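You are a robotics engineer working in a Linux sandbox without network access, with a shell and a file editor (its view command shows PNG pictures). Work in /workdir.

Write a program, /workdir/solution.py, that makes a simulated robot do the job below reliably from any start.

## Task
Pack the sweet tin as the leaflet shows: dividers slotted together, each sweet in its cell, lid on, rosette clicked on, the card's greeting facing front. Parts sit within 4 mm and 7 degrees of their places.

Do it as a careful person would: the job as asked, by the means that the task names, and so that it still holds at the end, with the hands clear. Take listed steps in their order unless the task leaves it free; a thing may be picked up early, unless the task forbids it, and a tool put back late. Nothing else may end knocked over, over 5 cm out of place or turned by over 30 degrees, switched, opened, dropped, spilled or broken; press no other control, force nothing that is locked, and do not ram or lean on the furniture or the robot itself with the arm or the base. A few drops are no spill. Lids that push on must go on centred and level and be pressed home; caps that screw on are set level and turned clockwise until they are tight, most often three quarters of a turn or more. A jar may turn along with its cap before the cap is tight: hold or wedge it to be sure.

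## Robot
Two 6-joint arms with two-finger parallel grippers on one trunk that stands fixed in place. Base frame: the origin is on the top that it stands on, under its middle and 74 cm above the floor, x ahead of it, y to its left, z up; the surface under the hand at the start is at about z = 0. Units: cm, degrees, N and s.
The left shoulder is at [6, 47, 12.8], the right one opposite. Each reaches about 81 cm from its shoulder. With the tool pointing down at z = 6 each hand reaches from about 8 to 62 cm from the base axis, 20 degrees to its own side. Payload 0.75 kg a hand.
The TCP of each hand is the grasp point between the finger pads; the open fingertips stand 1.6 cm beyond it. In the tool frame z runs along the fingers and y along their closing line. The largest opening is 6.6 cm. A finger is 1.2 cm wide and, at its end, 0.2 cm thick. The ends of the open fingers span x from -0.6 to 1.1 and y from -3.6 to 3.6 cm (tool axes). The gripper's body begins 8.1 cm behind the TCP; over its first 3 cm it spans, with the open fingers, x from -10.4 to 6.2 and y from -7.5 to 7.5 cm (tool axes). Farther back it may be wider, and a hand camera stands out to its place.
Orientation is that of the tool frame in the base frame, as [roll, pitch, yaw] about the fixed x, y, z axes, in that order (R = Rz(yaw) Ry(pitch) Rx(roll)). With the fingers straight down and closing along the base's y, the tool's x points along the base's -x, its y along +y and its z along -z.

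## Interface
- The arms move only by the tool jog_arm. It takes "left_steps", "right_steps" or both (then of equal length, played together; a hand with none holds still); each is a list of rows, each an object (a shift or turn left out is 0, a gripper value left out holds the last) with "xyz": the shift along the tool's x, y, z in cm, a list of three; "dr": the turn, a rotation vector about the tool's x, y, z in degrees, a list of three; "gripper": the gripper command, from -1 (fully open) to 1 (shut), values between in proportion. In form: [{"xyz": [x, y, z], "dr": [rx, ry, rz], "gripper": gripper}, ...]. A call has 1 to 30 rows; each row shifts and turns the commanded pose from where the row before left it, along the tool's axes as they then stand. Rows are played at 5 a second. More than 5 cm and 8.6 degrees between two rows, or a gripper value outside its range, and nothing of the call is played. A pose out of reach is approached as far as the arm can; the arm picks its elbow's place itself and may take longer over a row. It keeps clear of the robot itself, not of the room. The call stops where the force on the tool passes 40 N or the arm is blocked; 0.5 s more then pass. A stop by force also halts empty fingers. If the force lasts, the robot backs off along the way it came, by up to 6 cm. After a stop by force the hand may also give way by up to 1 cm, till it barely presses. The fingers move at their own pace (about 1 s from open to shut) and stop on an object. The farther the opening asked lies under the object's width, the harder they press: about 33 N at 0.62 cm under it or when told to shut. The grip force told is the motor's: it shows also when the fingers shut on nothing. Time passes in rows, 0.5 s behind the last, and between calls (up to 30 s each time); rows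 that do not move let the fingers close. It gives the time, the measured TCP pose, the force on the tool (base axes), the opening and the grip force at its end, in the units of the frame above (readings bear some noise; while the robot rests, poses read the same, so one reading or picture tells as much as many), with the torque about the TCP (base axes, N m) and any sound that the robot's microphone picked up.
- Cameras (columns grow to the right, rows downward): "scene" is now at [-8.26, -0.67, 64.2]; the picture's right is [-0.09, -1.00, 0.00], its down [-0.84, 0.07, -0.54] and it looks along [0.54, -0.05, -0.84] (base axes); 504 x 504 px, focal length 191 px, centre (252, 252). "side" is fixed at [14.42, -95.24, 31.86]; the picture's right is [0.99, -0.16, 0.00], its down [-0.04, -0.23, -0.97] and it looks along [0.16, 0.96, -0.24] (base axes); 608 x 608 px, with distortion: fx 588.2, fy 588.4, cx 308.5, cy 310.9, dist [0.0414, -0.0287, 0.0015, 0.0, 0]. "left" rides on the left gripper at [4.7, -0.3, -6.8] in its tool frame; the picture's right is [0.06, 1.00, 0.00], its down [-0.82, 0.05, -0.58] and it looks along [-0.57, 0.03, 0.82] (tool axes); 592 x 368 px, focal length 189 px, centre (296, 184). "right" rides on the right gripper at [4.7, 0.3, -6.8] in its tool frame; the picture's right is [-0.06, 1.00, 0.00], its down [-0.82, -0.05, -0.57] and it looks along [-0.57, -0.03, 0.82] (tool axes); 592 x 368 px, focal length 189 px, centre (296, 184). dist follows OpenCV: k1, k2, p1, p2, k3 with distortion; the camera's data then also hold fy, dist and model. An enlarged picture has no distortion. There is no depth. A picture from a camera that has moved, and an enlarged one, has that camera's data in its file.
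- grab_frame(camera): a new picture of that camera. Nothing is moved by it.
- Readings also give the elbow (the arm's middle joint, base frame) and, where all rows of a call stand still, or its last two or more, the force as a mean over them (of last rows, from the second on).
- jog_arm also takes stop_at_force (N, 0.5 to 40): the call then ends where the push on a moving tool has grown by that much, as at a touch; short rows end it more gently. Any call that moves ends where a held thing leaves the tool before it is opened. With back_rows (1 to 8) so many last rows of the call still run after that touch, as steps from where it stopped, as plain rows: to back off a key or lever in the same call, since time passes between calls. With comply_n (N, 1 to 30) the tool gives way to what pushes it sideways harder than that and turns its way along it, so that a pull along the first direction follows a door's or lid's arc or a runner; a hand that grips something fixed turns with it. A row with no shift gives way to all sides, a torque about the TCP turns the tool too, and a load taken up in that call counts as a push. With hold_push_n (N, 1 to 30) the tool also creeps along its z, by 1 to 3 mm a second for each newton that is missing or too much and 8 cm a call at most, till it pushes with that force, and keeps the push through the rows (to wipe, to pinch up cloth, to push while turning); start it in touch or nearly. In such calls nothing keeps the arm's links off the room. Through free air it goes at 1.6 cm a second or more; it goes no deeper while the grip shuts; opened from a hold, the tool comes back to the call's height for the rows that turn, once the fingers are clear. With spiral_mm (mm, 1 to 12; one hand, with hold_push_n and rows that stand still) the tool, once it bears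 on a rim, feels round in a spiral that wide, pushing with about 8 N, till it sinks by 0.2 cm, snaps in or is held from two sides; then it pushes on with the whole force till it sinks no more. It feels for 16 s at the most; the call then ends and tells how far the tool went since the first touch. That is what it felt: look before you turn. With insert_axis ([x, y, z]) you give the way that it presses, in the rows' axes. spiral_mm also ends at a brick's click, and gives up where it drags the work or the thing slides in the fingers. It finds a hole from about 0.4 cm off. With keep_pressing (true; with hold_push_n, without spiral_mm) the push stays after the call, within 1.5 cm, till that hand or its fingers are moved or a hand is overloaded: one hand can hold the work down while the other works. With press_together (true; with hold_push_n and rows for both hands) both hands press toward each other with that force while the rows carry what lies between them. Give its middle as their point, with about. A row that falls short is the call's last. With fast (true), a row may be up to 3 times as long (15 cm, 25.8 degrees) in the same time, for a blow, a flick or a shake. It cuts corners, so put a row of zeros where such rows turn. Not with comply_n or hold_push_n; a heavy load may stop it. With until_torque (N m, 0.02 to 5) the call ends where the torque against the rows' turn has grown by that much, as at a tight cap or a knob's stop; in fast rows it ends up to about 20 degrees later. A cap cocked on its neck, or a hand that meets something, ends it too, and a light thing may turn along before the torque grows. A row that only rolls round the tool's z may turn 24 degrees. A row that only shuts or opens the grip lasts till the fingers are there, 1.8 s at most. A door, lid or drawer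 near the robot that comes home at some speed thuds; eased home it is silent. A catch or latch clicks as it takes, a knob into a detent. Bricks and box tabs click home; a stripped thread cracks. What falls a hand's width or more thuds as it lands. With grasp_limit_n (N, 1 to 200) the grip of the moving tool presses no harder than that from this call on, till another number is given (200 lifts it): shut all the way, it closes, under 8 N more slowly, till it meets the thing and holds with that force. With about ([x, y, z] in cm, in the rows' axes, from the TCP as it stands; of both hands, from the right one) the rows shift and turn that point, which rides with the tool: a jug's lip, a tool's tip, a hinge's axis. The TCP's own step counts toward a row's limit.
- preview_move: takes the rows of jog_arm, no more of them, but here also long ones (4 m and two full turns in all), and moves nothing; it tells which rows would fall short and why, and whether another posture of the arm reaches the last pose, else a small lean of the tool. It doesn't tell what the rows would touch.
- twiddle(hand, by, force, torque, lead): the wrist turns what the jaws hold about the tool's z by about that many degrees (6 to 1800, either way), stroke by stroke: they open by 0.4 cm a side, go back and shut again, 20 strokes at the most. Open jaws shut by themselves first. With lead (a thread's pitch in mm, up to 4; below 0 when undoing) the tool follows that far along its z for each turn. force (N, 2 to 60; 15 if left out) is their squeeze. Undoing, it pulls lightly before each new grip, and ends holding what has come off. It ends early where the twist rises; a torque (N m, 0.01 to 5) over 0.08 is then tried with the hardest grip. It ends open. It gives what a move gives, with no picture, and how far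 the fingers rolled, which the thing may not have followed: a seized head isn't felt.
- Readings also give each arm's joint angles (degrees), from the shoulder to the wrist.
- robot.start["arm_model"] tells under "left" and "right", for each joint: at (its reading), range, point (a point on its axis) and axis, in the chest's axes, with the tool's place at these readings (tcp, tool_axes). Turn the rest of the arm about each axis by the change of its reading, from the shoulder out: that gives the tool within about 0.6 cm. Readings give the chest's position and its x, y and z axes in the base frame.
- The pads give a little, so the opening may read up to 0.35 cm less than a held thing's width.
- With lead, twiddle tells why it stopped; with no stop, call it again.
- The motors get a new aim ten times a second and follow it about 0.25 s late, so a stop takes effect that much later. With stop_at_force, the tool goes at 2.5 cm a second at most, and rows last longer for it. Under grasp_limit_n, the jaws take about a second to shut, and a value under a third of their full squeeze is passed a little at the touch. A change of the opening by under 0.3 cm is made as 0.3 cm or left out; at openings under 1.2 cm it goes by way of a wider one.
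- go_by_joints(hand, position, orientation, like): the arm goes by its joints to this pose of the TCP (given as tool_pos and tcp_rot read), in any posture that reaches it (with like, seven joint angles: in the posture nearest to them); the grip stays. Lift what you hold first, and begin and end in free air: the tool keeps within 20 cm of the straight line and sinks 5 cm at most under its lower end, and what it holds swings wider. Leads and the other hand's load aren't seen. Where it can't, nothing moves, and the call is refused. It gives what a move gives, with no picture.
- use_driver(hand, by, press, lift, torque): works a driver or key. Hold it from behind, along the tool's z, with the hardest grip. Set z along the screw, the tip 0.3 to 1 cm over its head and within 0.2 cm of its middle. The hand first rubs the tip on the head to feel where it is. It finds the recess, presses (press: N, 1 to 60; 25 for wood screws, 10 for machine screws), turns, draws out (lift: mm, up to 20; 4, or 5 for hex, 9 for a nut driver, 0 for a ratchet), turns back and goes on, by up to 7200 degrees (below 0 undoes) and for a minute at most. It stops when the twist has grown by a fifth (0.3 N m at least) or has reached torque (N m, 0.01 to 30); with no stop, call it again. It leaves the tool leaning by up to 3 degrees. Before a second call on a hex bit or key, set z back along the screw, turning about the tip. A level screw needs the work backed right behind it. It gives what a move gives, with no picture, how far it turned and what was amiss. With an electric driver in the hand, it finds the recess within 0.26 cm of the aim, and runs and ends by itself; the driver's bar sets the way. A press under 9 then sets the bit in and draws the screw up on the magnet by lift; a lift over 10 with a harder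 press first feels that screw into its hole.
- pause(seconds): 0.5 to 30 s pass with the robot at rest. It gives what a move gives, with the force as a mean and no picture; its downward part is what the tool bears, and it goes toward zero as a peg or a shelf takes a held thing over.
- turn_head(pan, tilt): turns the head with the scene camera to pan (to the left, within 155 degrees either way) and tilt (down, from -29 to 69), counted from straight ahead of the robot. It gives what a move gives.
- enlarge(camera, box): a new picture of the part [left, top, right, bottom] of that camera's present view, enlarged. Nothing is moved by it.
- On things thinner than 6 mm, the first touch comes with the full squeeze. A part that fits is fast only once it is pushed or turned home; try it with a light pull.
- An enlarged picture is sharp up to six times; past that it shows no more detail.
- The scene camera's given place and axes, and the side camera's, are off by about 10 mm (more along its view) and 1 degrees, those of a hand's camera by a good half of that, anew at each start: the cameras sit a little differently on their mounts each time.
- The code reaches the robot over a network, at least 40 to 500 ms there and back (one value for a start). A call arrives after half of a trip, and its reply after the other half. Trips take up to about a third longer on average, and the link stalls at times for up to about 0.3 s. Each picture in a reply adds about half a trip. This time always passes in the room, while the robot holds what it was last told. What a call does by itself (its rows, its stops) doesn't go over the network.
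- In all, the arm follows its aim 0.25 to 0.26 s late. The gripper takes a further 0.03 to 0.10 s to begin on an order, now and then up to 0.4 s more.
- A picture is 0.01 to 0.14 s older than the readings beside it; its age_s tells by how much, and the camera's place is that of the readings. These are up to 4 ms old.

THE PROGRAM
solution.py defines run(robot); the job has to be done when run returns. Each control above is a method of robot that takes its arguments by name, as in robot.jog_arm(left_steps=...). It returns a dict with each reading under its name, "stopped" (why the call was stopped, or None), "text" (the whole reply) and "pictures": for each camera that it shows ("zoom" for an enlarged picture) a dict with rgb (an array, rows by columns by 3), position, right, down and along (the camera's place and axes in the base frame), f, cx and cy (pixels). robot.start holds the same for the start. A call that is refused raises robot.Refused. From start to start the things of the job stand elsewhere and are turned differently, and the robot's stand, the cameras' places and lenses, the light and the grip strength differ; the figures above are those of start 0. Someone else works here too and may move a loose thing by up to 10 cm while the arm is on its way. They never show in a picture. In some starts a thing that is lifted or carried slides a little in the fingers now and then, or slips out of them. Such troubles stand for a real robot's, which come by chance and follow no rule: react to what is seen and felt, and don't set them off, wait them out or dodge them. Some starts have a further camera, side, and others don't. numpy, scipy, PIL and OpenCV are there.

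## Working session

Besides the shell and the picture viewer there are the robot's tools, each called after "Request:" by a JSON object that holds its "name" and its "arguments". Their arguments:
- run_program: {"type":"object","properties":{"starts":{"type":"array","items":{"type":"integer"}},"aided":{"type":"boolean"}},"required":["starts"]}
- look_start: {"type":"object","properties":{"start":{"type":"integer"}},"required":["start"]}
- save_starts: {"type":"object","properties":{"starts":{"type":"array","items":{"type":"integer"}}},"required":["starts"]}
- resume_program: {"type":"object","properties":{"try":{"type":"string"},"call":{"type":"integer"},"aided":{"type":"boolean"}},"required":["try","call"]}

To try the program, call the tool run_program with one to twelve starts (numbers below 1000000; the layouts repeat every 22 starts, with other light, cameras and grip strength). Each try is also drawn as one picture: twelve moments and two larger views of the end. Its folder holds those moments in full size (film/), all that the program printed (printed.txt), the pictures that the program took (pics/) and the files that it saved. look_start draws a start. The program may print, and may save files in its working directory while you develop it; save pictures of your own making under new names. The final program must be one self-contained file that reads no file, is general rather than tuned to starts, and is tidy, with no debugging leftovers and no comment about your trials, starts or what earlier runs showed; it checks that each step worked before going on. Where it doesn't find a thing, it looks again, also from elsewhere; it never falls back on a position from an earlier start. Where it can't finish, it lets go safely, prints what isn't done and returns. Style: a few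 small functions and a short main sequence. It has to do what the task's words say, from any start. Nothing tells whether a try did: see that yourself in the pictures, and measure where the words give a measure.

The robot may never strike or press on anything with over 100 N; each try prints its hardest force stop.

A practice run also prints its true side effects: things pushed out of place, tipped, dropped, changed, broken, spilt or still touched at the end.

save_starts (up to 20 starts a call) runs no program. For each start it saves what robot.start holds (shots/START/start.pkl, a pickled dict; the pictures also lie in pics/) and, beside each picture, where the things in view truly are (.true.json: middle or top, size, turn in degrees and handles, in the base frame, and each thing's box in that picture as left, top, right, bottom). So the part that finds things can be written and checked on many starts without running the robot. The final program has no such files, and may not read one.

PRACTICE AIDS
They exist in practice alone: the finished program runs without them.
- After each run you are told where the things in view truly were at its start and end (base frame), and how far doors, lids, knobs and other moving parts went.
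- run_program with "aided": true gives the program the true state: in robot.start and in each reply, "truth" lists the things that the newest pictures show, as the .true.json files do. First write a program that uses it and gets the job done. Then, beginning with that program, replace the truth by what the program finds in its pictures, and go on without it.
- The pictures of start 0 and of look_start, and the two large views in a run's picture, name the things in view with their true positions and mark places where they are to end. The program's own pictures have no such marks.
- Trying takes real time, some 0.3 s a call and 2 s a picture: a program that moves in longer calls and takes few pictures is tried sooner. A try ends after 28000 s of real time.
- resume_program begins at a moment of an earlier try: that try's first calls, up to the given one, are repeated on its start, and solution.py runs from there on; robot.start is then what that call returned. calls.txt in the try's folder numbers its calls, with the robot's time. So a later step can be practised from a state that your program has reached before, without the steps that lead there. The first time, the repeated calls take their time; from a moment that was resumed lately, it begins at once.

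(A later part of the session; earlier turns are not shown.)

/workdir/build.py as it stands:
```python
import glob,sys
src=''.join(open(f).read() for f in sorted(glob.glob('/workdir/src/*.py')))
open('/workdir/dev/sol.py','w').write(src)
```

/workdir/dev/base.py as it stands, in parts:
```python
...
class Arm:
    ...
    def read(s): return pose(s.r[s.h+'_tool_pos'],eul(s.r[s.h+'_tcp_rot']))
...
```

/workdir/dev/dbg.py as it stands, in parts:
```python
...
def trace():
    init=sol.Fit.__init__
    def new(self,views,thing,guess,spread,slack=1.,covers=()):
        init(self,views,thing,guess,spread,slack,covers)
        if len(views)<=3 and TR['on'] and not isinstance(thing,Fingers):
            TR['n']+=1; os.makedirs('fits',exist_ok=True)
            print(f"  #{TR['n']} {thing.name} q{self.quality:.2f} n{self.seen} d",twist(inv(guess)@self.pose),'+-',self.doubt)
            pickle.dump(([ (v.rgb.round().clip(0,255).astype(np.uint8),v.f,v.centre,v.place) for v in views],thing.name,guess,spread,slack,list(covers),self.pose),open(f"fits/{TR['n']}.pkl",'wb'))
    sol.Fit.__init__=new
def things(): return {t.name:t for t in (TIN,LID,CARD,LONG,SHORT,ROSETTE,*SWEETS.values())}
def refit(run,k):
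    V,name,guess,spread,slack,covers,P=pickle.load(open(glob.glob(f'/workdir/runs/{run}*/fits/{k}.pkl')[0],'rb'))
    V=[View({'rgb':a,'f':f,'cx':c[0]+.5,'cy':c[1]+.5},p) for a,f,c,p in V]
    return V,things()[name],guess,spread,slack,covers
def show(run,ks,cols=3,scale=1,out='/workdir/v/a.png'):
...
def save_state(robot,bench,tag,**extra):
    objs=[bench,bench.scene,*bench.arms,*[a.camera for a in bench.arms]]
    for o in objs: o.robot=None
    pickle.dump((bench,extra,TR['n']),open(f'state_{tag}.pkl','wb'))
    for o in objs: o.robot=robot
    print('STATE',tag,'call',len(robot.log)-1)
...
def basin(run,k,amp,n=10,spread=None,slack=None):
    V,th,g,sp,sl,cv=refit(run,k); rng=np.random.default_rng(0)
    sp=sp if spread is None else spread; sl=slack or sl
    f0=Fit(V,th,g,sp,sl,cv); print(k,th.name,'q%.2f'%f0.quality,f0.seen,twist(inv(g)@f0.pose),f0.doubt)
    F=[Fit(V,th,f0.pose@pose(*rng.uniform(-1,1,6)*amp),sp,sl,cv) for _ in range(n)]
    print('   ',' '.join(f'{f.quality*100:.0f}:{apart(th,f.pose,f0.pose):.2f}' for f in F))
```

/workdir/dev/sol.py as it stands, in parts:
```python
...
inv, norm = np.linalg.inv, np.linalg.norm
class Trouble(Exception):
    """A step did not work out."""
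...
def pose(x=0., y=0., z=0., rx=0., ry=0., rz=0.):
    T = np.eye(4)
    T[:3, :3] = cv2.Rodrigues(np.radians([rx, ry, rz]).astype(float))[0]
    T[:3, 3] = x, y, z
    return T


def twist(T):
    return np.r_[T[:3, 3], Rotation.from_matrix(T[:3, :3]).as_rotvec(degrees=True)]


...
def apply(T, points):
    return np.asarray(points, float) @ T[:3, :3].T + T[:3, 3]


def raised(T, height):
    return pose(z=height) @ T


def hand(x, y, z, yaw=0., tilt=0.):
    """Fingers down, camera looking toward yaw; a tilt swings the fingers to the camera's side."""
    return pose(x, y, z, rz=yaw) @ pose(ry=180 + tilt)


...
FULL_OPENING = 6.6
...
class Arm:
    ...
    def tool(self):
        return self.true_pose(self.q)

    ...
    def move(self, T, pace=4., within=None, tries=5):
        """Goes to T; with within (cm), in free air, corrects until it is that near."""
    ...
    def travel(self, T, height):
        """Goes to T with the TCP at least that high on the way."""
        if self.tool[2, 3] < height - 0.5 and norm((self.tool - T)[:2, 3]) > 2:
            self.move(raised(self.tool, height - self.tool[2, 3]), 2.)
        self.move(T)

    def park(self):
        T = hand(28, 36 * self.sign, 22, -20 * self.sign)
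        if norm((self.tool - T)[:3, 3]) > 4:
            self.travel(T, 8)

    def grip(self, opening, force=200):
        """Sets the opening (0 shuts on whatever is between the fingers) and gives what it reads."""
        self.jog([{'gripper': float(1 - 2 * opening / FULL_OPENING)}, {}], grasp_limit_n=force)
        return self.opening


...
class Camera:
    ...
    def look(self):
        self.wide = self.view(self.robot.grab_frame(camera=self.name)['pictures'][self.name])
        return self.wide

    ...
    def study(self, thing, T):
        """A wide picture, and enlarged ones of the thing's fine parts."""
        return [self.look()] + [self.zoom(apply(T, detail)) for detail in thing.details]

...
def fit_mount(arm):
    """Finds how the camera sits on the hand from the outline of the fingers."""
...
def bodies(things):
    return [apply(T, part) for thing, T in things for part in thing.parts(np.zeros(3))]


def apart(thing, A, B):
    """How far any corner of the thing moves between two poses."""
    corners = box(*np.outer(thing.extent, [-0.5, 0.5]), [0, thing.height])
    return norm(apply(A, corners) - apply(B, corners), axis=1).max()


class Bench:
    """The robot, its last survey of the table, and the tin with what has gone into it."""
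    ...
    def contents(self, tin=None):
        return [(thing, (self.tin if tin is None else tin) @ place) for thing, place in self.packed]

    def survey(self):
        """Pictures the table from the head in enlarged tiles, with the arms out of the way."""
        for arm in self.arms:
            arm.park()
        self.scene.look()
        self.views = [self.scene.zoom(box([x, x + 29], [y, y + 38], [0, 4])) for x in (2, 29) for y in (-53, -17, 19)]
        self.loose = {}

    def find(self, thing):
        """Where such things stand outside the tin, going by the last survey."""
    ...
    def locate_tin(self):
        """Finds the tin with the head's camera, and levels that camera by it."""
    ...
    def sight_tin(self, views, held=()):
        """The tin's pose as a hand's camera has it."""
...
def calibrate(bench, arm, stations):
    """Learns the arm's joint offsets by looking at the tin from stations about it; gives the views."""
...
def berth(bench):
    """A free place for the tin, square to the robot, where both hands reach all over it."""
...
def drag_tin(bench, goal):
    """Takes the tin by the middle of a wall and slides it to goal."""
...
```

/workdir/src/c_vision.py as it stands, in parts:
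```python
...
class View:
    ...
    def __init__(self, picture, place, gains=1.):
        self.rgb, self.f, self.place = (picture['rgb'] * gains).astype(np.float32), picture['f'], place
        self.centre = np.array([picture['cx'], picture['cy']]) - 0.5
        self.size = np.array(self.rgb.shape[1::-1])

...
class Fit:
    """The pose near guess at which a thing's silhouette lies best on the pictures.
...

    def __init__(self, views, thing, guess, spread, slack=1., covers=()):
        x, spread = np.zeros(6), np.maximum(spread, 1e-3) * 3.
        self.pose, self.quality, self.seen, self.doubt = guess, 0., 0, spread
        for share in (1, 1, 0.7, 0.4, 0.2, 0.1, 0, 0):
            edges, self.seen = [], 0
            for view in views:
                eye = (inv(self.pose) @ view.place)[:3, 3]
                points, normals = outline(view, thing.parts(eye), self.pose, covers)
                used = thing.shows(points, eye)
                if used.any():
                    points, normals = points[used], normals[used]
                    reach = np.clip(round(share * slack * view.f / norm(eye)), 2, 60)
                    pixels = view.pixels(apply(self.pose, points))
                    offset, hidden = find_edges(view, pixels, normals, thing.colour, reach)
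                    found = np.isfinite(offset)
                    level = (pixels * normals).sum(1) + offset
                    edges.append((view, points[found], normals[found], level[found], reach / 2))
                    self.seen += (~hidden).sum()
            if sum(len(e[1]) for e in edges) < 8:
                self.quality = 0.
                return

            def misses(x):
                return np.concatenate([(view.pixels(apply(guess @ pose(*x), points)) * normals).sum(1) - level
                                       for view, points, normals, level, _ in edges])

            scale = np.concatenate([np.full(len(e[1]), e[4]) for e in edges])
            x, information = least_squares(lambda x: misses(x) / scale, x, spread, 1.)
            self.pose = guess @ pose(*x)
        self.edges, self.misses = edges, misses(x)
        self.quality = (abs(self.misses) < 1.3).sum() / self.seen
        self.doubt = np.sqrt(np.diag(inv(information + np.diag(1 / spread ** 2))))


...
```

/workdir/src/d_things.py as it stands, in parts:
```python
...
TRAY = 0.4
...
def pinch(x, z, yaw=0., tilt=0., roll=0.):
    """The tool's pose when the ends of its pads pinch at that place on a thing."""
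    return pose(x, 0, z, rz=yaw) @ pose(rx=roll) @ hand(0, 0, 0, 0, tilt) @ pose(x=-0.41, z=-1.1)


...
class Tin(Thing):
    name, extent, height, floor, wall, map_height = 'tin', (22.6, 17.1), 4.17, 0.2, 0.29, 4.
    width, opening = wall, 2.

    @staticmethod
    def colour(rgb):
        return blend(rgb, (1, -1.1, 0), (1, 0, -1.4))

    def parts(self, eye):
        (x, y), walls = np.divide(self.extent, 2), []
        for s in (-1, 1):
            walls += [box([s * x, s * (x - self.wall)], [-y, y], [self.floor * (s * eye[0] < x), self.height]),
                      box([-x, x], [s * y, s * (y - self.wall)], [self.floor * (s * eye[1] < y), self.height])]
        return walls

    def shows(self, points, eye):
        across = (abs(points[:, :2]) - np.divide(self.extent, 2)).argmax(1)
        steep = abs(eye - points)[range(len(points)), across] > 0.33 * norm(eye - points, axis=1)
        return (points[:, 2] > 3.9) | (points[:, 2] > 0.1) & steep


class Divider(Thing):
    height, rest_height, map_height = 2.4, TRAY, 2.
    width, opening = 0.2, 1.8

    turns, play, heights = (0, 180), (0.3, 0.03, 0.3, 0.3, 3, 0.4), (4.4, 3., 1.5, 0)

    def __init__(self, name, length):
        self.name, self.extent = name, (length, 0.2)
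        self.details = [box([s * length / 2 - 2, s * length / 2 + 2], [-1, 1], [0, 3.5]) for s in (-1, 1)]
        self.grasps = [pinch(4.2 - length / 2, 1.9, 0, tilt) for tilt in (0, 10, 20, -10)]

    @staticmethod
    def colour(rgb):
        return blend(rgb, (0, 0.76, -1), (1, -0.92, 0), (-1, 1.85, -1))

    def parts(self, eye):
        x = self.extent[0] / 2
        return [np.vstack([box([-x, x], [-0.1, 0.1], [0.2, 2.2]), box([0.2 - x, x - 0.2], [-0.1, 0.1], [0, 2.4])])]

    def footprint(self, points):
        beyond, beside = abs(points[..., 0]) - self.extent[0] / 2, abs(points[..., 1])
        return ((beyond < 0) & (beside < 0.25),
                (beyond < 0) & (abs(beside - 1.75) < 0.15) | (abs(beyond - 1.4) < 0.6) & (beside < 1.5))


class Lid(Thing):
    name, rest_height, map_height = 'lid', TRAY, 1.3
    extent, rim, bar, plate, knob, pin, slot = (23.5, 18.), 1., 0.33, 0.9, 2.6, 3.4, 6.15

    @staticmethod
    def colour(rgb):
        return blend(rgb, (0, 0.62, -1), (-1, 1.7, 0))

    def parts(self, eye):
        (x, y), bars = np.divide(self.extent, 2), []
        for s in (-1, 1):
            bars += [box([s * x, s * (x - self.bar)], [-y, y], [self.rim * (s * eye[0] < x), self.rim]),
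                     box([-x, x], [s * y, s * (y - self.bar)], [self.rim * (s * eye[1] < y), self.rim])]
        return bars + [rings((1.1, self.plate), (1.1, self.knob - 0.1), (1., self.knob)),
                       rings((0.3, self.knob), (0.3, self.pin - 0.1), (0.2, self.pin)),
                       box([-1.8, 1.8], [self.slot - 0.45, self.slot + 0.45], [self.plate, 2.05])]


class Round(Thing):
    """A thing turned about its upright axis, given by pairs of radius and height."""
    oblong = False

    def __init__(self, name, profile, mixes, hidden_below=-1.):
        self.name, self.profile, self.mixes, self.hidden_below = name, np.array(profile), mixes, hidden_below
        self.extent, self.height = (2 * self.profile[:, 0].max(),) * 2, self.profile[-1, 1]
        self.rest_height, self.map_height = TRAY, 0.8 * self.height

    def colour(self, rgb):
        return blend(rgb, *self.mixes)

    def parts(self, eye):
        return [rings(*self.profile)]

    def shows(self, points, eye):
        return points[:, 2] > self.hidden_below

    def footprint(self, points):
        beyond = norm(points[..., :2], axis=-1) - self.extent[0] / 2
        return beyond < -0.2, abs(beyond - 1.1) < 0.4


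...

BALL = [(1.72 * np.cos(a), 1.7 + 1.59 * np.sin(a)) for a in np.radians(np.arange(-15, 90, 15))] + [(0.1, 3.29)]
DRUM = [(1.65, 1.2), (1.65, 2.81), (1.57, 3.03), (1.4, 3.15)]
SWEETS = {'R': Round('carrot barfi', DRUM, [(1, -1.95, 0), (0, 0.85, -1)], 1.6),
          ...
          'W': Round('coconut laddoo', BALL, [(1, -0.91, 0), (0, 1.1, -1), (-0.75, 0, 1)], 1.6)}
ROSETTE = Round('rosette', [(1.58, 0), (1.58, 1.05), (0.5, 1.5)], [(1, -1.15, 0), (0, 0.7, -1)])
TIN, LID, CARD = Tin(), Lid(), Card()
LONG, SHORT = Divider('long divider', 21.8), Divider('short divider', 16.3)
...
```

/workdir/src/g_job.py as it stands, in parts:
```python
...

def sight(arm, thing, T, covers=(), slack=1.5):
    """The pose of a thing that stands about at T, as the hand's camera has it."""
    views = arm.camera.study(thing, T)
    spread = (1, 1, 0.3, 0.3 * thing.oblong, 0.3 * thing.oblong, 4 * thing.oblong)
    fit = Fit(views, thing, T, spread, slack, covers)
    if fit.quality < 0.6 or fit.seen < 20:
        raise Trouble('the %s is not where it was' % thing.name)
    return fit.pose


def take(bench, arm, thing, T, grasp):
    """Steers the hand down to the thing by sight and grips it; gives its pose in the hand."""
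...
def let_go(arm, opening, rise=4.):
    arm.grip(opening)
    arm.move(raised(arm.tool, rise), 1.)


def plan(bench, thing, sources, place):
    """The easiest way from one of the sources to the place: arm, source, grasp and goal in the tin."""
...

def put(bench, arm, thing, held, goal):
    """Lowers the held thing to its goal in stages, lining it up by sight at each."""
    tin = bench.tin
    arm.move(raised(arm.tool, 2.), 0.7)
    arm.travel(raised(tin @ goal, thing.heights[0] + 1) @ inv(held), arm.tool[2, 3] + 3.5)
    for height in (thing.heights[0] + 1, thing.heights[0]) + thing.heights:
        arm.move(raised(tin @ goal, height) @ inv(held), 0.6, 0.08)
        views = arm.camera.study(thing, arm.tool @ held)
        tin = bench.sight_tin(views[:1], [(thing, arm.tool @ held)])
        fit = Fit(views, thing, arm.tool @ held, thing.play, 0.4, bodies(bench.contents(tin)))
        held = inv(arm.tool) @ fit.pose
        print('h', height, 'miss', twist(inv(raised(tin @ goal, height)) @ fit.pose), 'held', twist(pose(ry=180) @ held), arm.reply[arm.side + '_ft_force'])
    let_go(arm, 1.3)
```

```bash
cd /workdir
python - <<'E'
p='/workdir/src/d_things.py'; s=open(p).read()
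s=s.replace("'tin', (22.6, 17.1), 4.17, 0.2, 0.29, 4.","'tin', (22.6, 17.1), 4.57, 0.6, 0.29, 4.4")
s=s.replace("(points[:, 2] > 3.9) | (points[:, 2] > 0.1) & steep","(points[:, 2] > self.height - 0.3) | (points[:, 2] > 0.1) & steep")
s=s.replace("(23.5, 18.), 1., 0.33, 0.9, 2.6, 3.4, 6.15","(23.5, 18.), 1.3, 0.33, 1.2, 2.95, 3.75, 6.15").replace("[self.plate, 2.05]","[self.plate, 2.4]").replace("'lid', TRAY, 1.3","'lid', TRAY, 1.7\n    facings = (0, 180)")
s=s.replace("BALL = [(1.72 * np.cos(a), 1.7 + 1.59 * np.sin(a))","BALL = [(1.72 * np.cos(a), 2 + 1.59 * np.sin(a))").replace("[(0.1, 3.29)]","[(0.1, 3.59)]")
s=s.replace("DRUM = [(1.65, 1.2), (1.65, 2.81), (1.57, 3.03), (1.4, 3.15)]","DRUM = [(1.65, 1.5), (1.65, 3.11), (1.57, 3.33), (1.4, 3.45)]").replace("], 1.6)","], 1.9)")
s=s.replace("[(1.58, 0), (1.58, 1.05), (0.5, 1.5)]","[(1.58, 0), (1.58, 1.4), (0.5, 1.85)]")
s=s.replace("(0.3, 0.03, 0.3, 0.3, 3, 0.4), (4.4, 3., 1.5, 0)","(0.3, 0.03, 0.02, 0.2, 2, 0.4), (4.4, 3., 0)\n    lookout, tolerance = hand(0, -2, 8, 90), 0.12")
s=s.replace("""    oblong = False
""","""    oblong, turns, play, heights = False, range(0, 360, 15), (0.3, 0.03, 0.3, 0, 0, 0), (4.4, 0.1)
    width, opening, squeeze, lookout, tolerance = 3.4, 5., 4, hand(0, 0, 8), 0.2
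    grasps = [pinch(0, 2.4)]
""")
open(p,'w').write(s)
p='/workdir/src/c_vision.py'; s=open(p).read()
s=s.replace("def __init__(self, views, thing, guess, spread, slack=1., covers=()):","def __init__(self, views, thing, guess, spread, slack=1., covers=(), pivot=(0, 0, 0)):")
s=s.replace("""        for share in (1, 1,""","""
        def moved(x):
            return guess @ pose(*pivot) @ pose(*x) @ inv(pose(*pivot))

        for share in (1, 1,""")
s=s.replace("apply(guess @ pose(*x), points)","apply(moved(x), points)").replace("self.pose = guess @ pose(*x)","self.pose = moved(x)").replace(", 2, 60)",", 2, 80)")
open(p,'w').write(s)
p='/workdir/src/g_job.py'; s=open(p).read()
s=s.replace("(1, 1, 0.3, 0.3 * thing.oblong, 0.3 * thing.oblong, 4 * thing.oblong)","(1, 1, 0.3, 0, 0, 4 * thing.oblong)")
s=s[:s.index("def put(")]+'''def put(bench, arm, thing, held, goal):
    """Lowers the held thing to its goal in stages, lining it up by sight at each."""
    tin, stage = bench.tin, 0
    arm.move(raised(arm.tool, 2.), 0.7)
    arm.travel(raised(tin @ goal, thing.heights[0] + 0.8) @ inv(held), arm.tool[2, 3] + 3.5)
    for _ in range(12):
        views = arm.camera.study(thing, arm.tool @ held)
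        tin = bench.sight_tin(views[:1], [(thing, arm.tool @ held)])
        fit = Fit(views, thing, arm.tool @ held, thing.play, 0.8, bodies(bench.contents(tin)), apply(inv(held), PADS))
        held = inv(arm.tool) @ fit.pose
        aim = raised(tin @ goal, thing.heights[stage])
        miss = apart(thing, fit.pose, aim)
        print('stage', stage, 'miss', miss.round(2), twist(inv(aim) @ fit.pose), 'held', twist(pose(ry=180) @ held))
        if stage == len(thing.heights) - 1:
            return
        stage += miss < 2 * thing.tolerance
        arm.move(raised(tin @ goal, thing.heights[stage]) @ inv(held), 0.6, 0.7 * thing.tolerance)
    raise Trouble('the %s does not line up' % thing.name)


def inspect(bench, arm, thing, goal):
    """Where in the tin the thing has come to rest."""
    arm.grip(FULL_OPENING)
    arm.move(min((bench.tin @ goal @ pose(rz=turn) @ thing.lookout for turn in thing.turns), key=arm.effort))
    views = [arm.camera.look()]
    tin = bench.sight_tin(views, [(thing, bench.tin @ goal)])
    fit = Fit(views, thing, tin @ goal, (0.3, 0.3, 0.3, 0, thing.oblong, thing.oblong), 1., bodies(bench.contents(tin)))
    print('inspect', thing.name, twist(inv(tin @ goal) @ fit.pose))
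    return inv(tin) @ fit.pose
'''
s=s.replace("""def sight(""","""PADS = (0.41, 0, 1.1)


def sight(""",1)
open(p,'w').write(s)
p='/workdir/dev/dbg.py'; s=open(p).read()
s=s.replace("def new(self,views,thing,guess,spread,slack=1.,covers=()):","def new(self,views,thing,guess,spread,slack=1.,covers=(),pivot=(0,0,0)):").replace("init(self,views,thing,guess,spread,slack,covers)","init(self,views,thing,guess,spread,slack,covers,pivot)")
s=s.replace("list(covers),self.pose)","list(covers),pivot)").replace("return V,things()[name],guess,spread,slack,covers","return V,things()[name],guess,spread,slack,covers,P").replace("V,th,g,sp,sl,cv=refit(run,k)","V,th,g,sp,sl,cv,pv=refit(run,k)").replace("sp,sl,cv)","sp,sl,cv,pv)")
s=s.replace("""twist(inv(guess)@self.pose),'+-',self.doubt)""","""twist(inv(guess)@self.pose))""")
open(p,'w').write(s)
E
cat > dev/exp.py <<'E'
from dbg import *
NEAR=[(0,6,12,-90,0),(2,12,15,-100,-10),(-4,5,11,0,0),(0,-2,12,60,20),(6,6,11,-160,10),(0,18,13,-80,0)]
def main(robot):
    trace()
    b=Bench(robot)
    robot.turn_head(pan=0,tilt=58)
    b.locate_tin(); b.survey()
    for a in b.arms: fit_mount(a)
    goal=berth(b); print('tin',twist(b.tin),'goal',twist(goal))
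    drag_tin(b,goal)
    b.locate_tin(); print('tin',twist(b.tin))
    b.tin=b.tin@pose(rz=180)
    for a in b.arms:
        calibrate(b,a,NEAR); a.park()
    save_state(robot,b,'ready')
    for th,places in [(LONG,[pose(0,y,.6) for y in (2.75,-2.75)]),(SHORT,[pose(x,0,.6,rz=90) for x in (-5.5,0,5.5)])]:
        b.survey()
        for pl in places:
            src=b.find(th)
            arm,T,g,goal=plan(b,th,src,pl); print(arm.side,twist(T),twist(goal))
            held=take(b,arm,th,T,g)
            put(b,arm,th,held,goal); let_go(arm,1.3)
            inspect(b,arm,th,goal)
            b.packed.append((th,pl)); b.loose[th]=[s for s in src if norm((s-T)[:3,3])>1]
    b.survey()
    save_state(robot,b,'divided')
E
python build.py
```

```text
(no output)
```

Request:
{"name": "run_program", "arguments": {"starts": [1]}}

```text
start 1: the program ran to its end; ended at 533 s after 345 calls; force stops 0; side effects: none; picture: runs/019_start1/film.png
truly, at the start (base frame, cm): sweet tin middle [36.3, -5.4, 2.3], turned -90.0 degrees; long divider middle [42.8, 25.5, 1.6], turned -90.0 degrees; long divider middle [46.3, 25.5, 1.6], turned -90.0 degrees; short divider middle [20.3, -28.0, 1.6], turned -90.0 degrees; short divider middle [23.7, -28.0, 1.6], turned -90.0 degrees; short divider middle [27.1, -28.0, 1.6], turned -90.0 degrees; carrot barfi middle [14.6, 28.6, 1.7], turned 41.0 degrees; pista peda middle [9.3, 18.5, 1.7], turned 176.0 degrees; coconut laddoo middle [21.8, 15.0, 2.1], turned 98.0 degrees; carrot barfi middle [22.9, 36.4, 2.1], turned -42.0 degrees; besan laddoo middle [22.4, 26.5, 2.1], turned 116.0 degrees; carrot barfi middle [35.8, 36.0, 2.1], turned 51.0 degrees; besan laddoo middle [28.8, 29.0, 2.1], turned 145.0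 degrees; pista peda middle [6.3, 32.1, 1.7], turned -78.0 degrees; coconut laddoo middle [28.8, 15.0, 2.1], turned 4.0 degrees; besan laddoo middle [35.8, 29.0, 2.1], turned 98.0 degrees
truly, at the end (base frame, cm): sweet tin middle [20.6, -2.2, 2.3], turned -91.0 degrees; long divider middle [23.3, -2.3, 1.8], turned -91.0 degrees; long divider middle [17.8, -2.2, 1.8], turned -91.0 degrees; short divider middle [20.7, 3.2, 1.8], turned 179.0 degrees; short divider middle [20.6, -2.3, 1.8], turned 179.0 degrees; short divider middle [20.5, -7.7, 1.8], turned 179.0 degrees; carrot barfi middle [14.6, 28.6, 1.7], turned 41.0 degrees; pista peda middle [9.3, 18.5, 1.7], turned 176.0 degrees; coconut laddoo middle [21.8, 15.0, 2.1], turned 98.0 degrees; carrot barfi middle [22.9, 36.4, 2.1], turned -42.0 degrees; besan laddoo middle [22.4, 26.5, 2.1], turned 116.0 degrees; carrot barfi middle [35.8, 36.0, 2.1], turned 51.0 degrees; besan laddoo middle [28.8, 29.0, 2.1], turned 145.0 degrees; pista peda middle [6.3, 32.1, 1.7], turned -78.0 degrees; coconut laddoo middle [28.8, 15.0, 2.1], turned 4.0 degrees; besan laddoo middle [35.8, 29.0, 2.1], turned 98.0 degrees
.25 -0.25  3.35 -0.07]
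stage 0 miss 0.9 [-0.17 -0.05  0.35 -0.54  3.73 -0.01] held [ 3.57 -0.01 -3.22 -0.04  3.26 -0.28]
  #65 tin q0.85 n342 d [-0.04 -0.03  0.13  0.09  0.2   0.02]
  #66 short divider q0.99 n316 d [ 0.01  0.   -0.01  0.07 -0.05 -0.02]
stage 0 miss 0.08 [ 0.   -0.05 -0.04  0.17  0.03  0.08] held [ 3.58 -0.   -3.23  0.03  3.22 -0.3 ]
  #67 tin q0.88 n360 d [-0.01  0.02  0.12  0.11  0.13  0.01]
  #68 short divider q0.95 n327 d [ 0.   -0.01 -0.01 -0.04 -0.08  0.05]
stage 1 miss 0.11 [ 0.   -0.09  0.06 -0.07  0.01 -0.02] held [ 3.58 -0.01 -3.24 -0.    3.14 -0.25]
  #69 tin q0.88 n361 d [-0.15 -0.05  0.07 -0.28 -0.64 -0.03]
  #70 short divider q0.84 n285 d [ 0.26 -0.01 -0.05  0.02  0.72 -0.06]
stage 2 miss 0.4 [ 0.32 -0.13  0.04  0.94  0.38  0.23] held [ 3.84 -0.02 -3.3   0.02  3.86 -0.31]
  #71 tin q0.94 n310 d [ 0.07  0.07  0.04  0.65 -0.65 -0.2 ]
  #72 short divider q0.85 n100 d [ 0.12 -0.26  0.15 -0.    0.25  0.41]
inspect short divider [ 0.12 -0.26  0.15 -0.    0.25  0.41]
right [ 26.82 -27.27   0.71   0.     0.    90.56] [ 5.5  0.   0.6  0.   0.  90. ]
  #73 short divider q0.91 n322 d [-0.29  0.04 -0.14  0.    0.    0.01]
  #74 short divider q0.83 n338 d [ 0.07  0.01 -0.04  0.    0.   -0.  ]
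  #75 short divider q0.74 n336 d [ 0.01  0.03 -0.03  0.    0.    0.12]
took short divider 0.07 [-0.05 -0.08 -0.07  0.39  0.    0.06]
  #76 tin q0.86 n396 d [ 0.   -0.09  0.08 -0.19 -0.11  0.19]
  #77 short divider q0.99 n324 d [ 0.02 -0.11  0.01 -0.25  0.01 -0.31]
stage 0 miss 0.75 [ 0.06 -0.21  0.71 -0.09  0.18 -0.5 ] held [ 3.51 -0.   -3.06  0.14  0.01 -0.25]
  #78 tin q0.89 n520 d [-0.   -0.03  0.08 -0.16 -0.08  0.03]
  #79 short divider q1.00 n320 d [-0.01 -0.    0.01 -0.01  0.09  0.02]
stage 0 miss 0.06 [ 0.    0.03 -0.03  0.01  0.16 -0.25] held [ 3.5  -0.01 -3.05  0.12  0.1  -0.22]
  #80 tin q0.86 n536 d [-0.05  0.02  0.07 -0.17 -0.1  -0.02]
  #81 short divider q0.99 n339 d [ 0.02 -0.01  0.01 -0.08 -0.11  0.04]
stage 1 miss 0.12 [-0.   -0.11  0.02 -0.09 -0.17  0.07] held [ 3.52 -0.02 -3.04  0.04 -0.01 -0.18]
  #82 tin q0.87 n446 d [-0.02 -0.03  0.03 -0.25 -0.12  0.01]
  #83 short divider q0.82 n298 d [ 0.26  0.   -0.06  0.11  0.52 -0.11]
stage 2 miss 0.31 [ 0.29  0.   -0.01  0.12  0.27  0.06] held [ 3.78 -0.02 -3.1   0.16  0.52 -0.29]
  #84 tin q0.92 n261 d [ 0.15  0.1   0.03  0.5  -0.52 -0.14]
  #85 short divider q0.80 n85 d [-0.85  0.8  -1.82  0.    1.03  0.47]
inspect short divider [-0.85  0.8  -1.82  0.    1.03  0.47]
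STATE divided call 345
```

```bash
cd /workdir; grep -v '^  #' runs/019*/printed.txt | cut -c1-150 | head -42
```

```text
tin [35.93 -4.7   0.    0.    0.   90.43] goal [20.  -1.2  0.   0.   0.  90. ]
calibrated right 3 0.77 [ 0.    0.62 -0.49 -1.36  2.45  0.44] [0.09 0.5  0.04 0.   0.   0.67]
took tin 0.3 [ 0.06  0.    0.11 -0.3   0.07 -0.04]
tin [20.22 -1.62  0.    0.    0.   89.1 ]
calibrated left 6 1.6 [ 0.   -0.05 -0.35  4.55  1.85 -3.59] [1.34 0.54 0.03 0.   0.   1.89]
calibrated right 6 1.66 [ 0.    0.97 -0.84 -1.86  2.54  0.14] [-0.05  0.57  0.11  0.    0.    0.14]
STATE ready call 88
left [ 42.02  26.29   0.6   -0.     0.   -89.45] [0.   2.75 0.6  0.   0.   0.  ]
took long divider 0.07 [ 0.14 -0.04  0.01  0.03  0.13 -0.15]
stage 0 miss 0.58 [-0.07 -0.01  0.46 -0.97 -0.56  0.04] held [ 6.36  0.02 -2.99  0.04 -0.29 -0.03]
stage 0 miss 0.12 [-0.01 -0.05 -0.11 -0.29 -0.    0.03] held [ 6.38  0.02 -3.01 -0.02 -0.37 -0.01]
stage 1 miss 0.09 [-0.03  0.   -0.03  0.45  0.23  0.17] held [ 6.4   0.02 -3.04 -0.07 -0.3  -0.01]
stage 2 miss 0.35 [ 0.3  -0.04 -0.05  0.62  0.25 -0.37] held [ 6.69  0.03 -3.09  0.05  0.06  0.02]
inspect long divider [-0.03  0.02  0.05 -0.   -0.05  0.01]
left [ 45.55  26.34   0.56  -0.     0.   -89.5 ] [ 0.   -2.75  0.6   0.    0.    0.  ]
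took long divider 0.07 [-0.04  0.01 -0.08 -0.08  0.14 -0.21]
stage 0 miss 0.82 [-0.18 -0.09  0.43 -0.98  1.93 -0.16] held [ 6.03  0.02 -3.35 -0.01  2.25 -0.02]
stage 0 miss 0.1 [-0.03 -0.01  0.05  0.03 -0.2  -0.05] held [ 6.02  0.01 -3.37 -0.05  2.15  0.04]
stage 1 miss 0.11 [ 0.09  0.02 -0.   -0.38 -0.11  0.09] held [ 6.08  0.02 -3.4  -0.09  2.14  0.  ]
stage 2 miss 0.37 [ 0.36  0.   -0.06  1.19 -0.02  0.07] held [ 6.41  0.02 -3.44  0.05  2.41 -0.05]
inspect long divider [-0.   -0.04  0.08  0.    0.38  0.16]
right [ 20.1  -27.4    0.59   0.     0.    90.55] [-5.5  0.   0.6  0.   0.  90. ]
took short divider 0.07 [-0.1   0.04 -0.07  0.25 -0.19  0.05]
stage 0 miss 0.94 [-0.12  0.11  0.92  0.79  0.06 -0.11] held [ 3.44 -0.02 -3.07  0.01  0.25 -0.17]
stage 0 miss 0.1 [ 0.08  0.03 -0.04 -0.11 -0.   -0.14] held [ 3.47 -0.01 -3.06  0.05  0.42 -0.24]
stage 1 miss 0.1 [ 0.01  0.    0.09  0.1  -0.02 -0.16] held [ 3.47 -0.01 -3.06  0.03  0.43 -0.24]
stage 2 miss 0.21 [-0.04 -0.12  0.11  0.49 -0.17 -0.13] held [ 3.4   0.   -3.04  0.17  0.09 -0.26]
inspect short divider [ 0.13 -0.16  0.14 -0.    0.13  0.05]
right [ 23.5  -27.35   0.6    0.     0.    90.51] [ 0.   0.   0.6  0.   0.  90. ]
took short divider 0.07 [ 0.13 -0.02  0.03  0.2   0.09 -0.21]
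stage 0 miss 0.9 [-0.17 -0.05  0.35 -0.54  3.73 -0.01] held [ 3.57 -0.01 -3.22 -0.04  3.26 -0.28]
stage 0 miss 0.08 [ 0.   -0.05 -0.04  0.17  0.03  0.08] held [ 3.58 -0.   -3.23  0.03  3.22 -0.3 ]
stage 1 miss 0.11 [ 0.   -0.09  0.06 -0.07  0.01 -0.02] held [ 3.58 -0.01 -3.24 -0.    3.14 -0.25]
stage 2 miss 0.4 [ 0.32 -0.13  0.04  0.94  0.38  0.23] held [ 3.84 -0.02 -3.3   0.02  3.86 -0.31]
inspect short divider [ 0.12 -0.26  0.15 -0.    0.25  0.41]
right [ 26.82 -27.27   0.71   0.     0.    90.56] [ 5.5  0.   0.6  0.   0.  90. ]
took short divider 0.07 [-0.05 -0.08 -0.07  0.39  0.    0.06]
stage 0 miss 0.75 [ 0.06 -0.21  0.71 -0.09  0.18 -0.5 ] held [ 3.51 -0.   -3.06  0.14  0.01 -0.25]
stage 0 miss 0.06 [ 0.    0.03 -0.03  0.01  0.16 -0.25] held [ 3.5  -0.01 -3.05  0.12  0.1  -0.22]
stage 1 miss 0.12 [-0.   -0.11  0.02 -0.09 -0.17  0.07] held [ 3.52 -0.02 -3.04  0.04 -0.01 -0.18]
stage 2 miss 0.31 [ 0.29  0.   -0.01  0.12  0.27  0.06] held [ 3.78 -0.02 -3.1   0.16  0.52 -0.29]
inspect short divider [-0.85  0.8  -1.82  0.    1.03  0.47]
```

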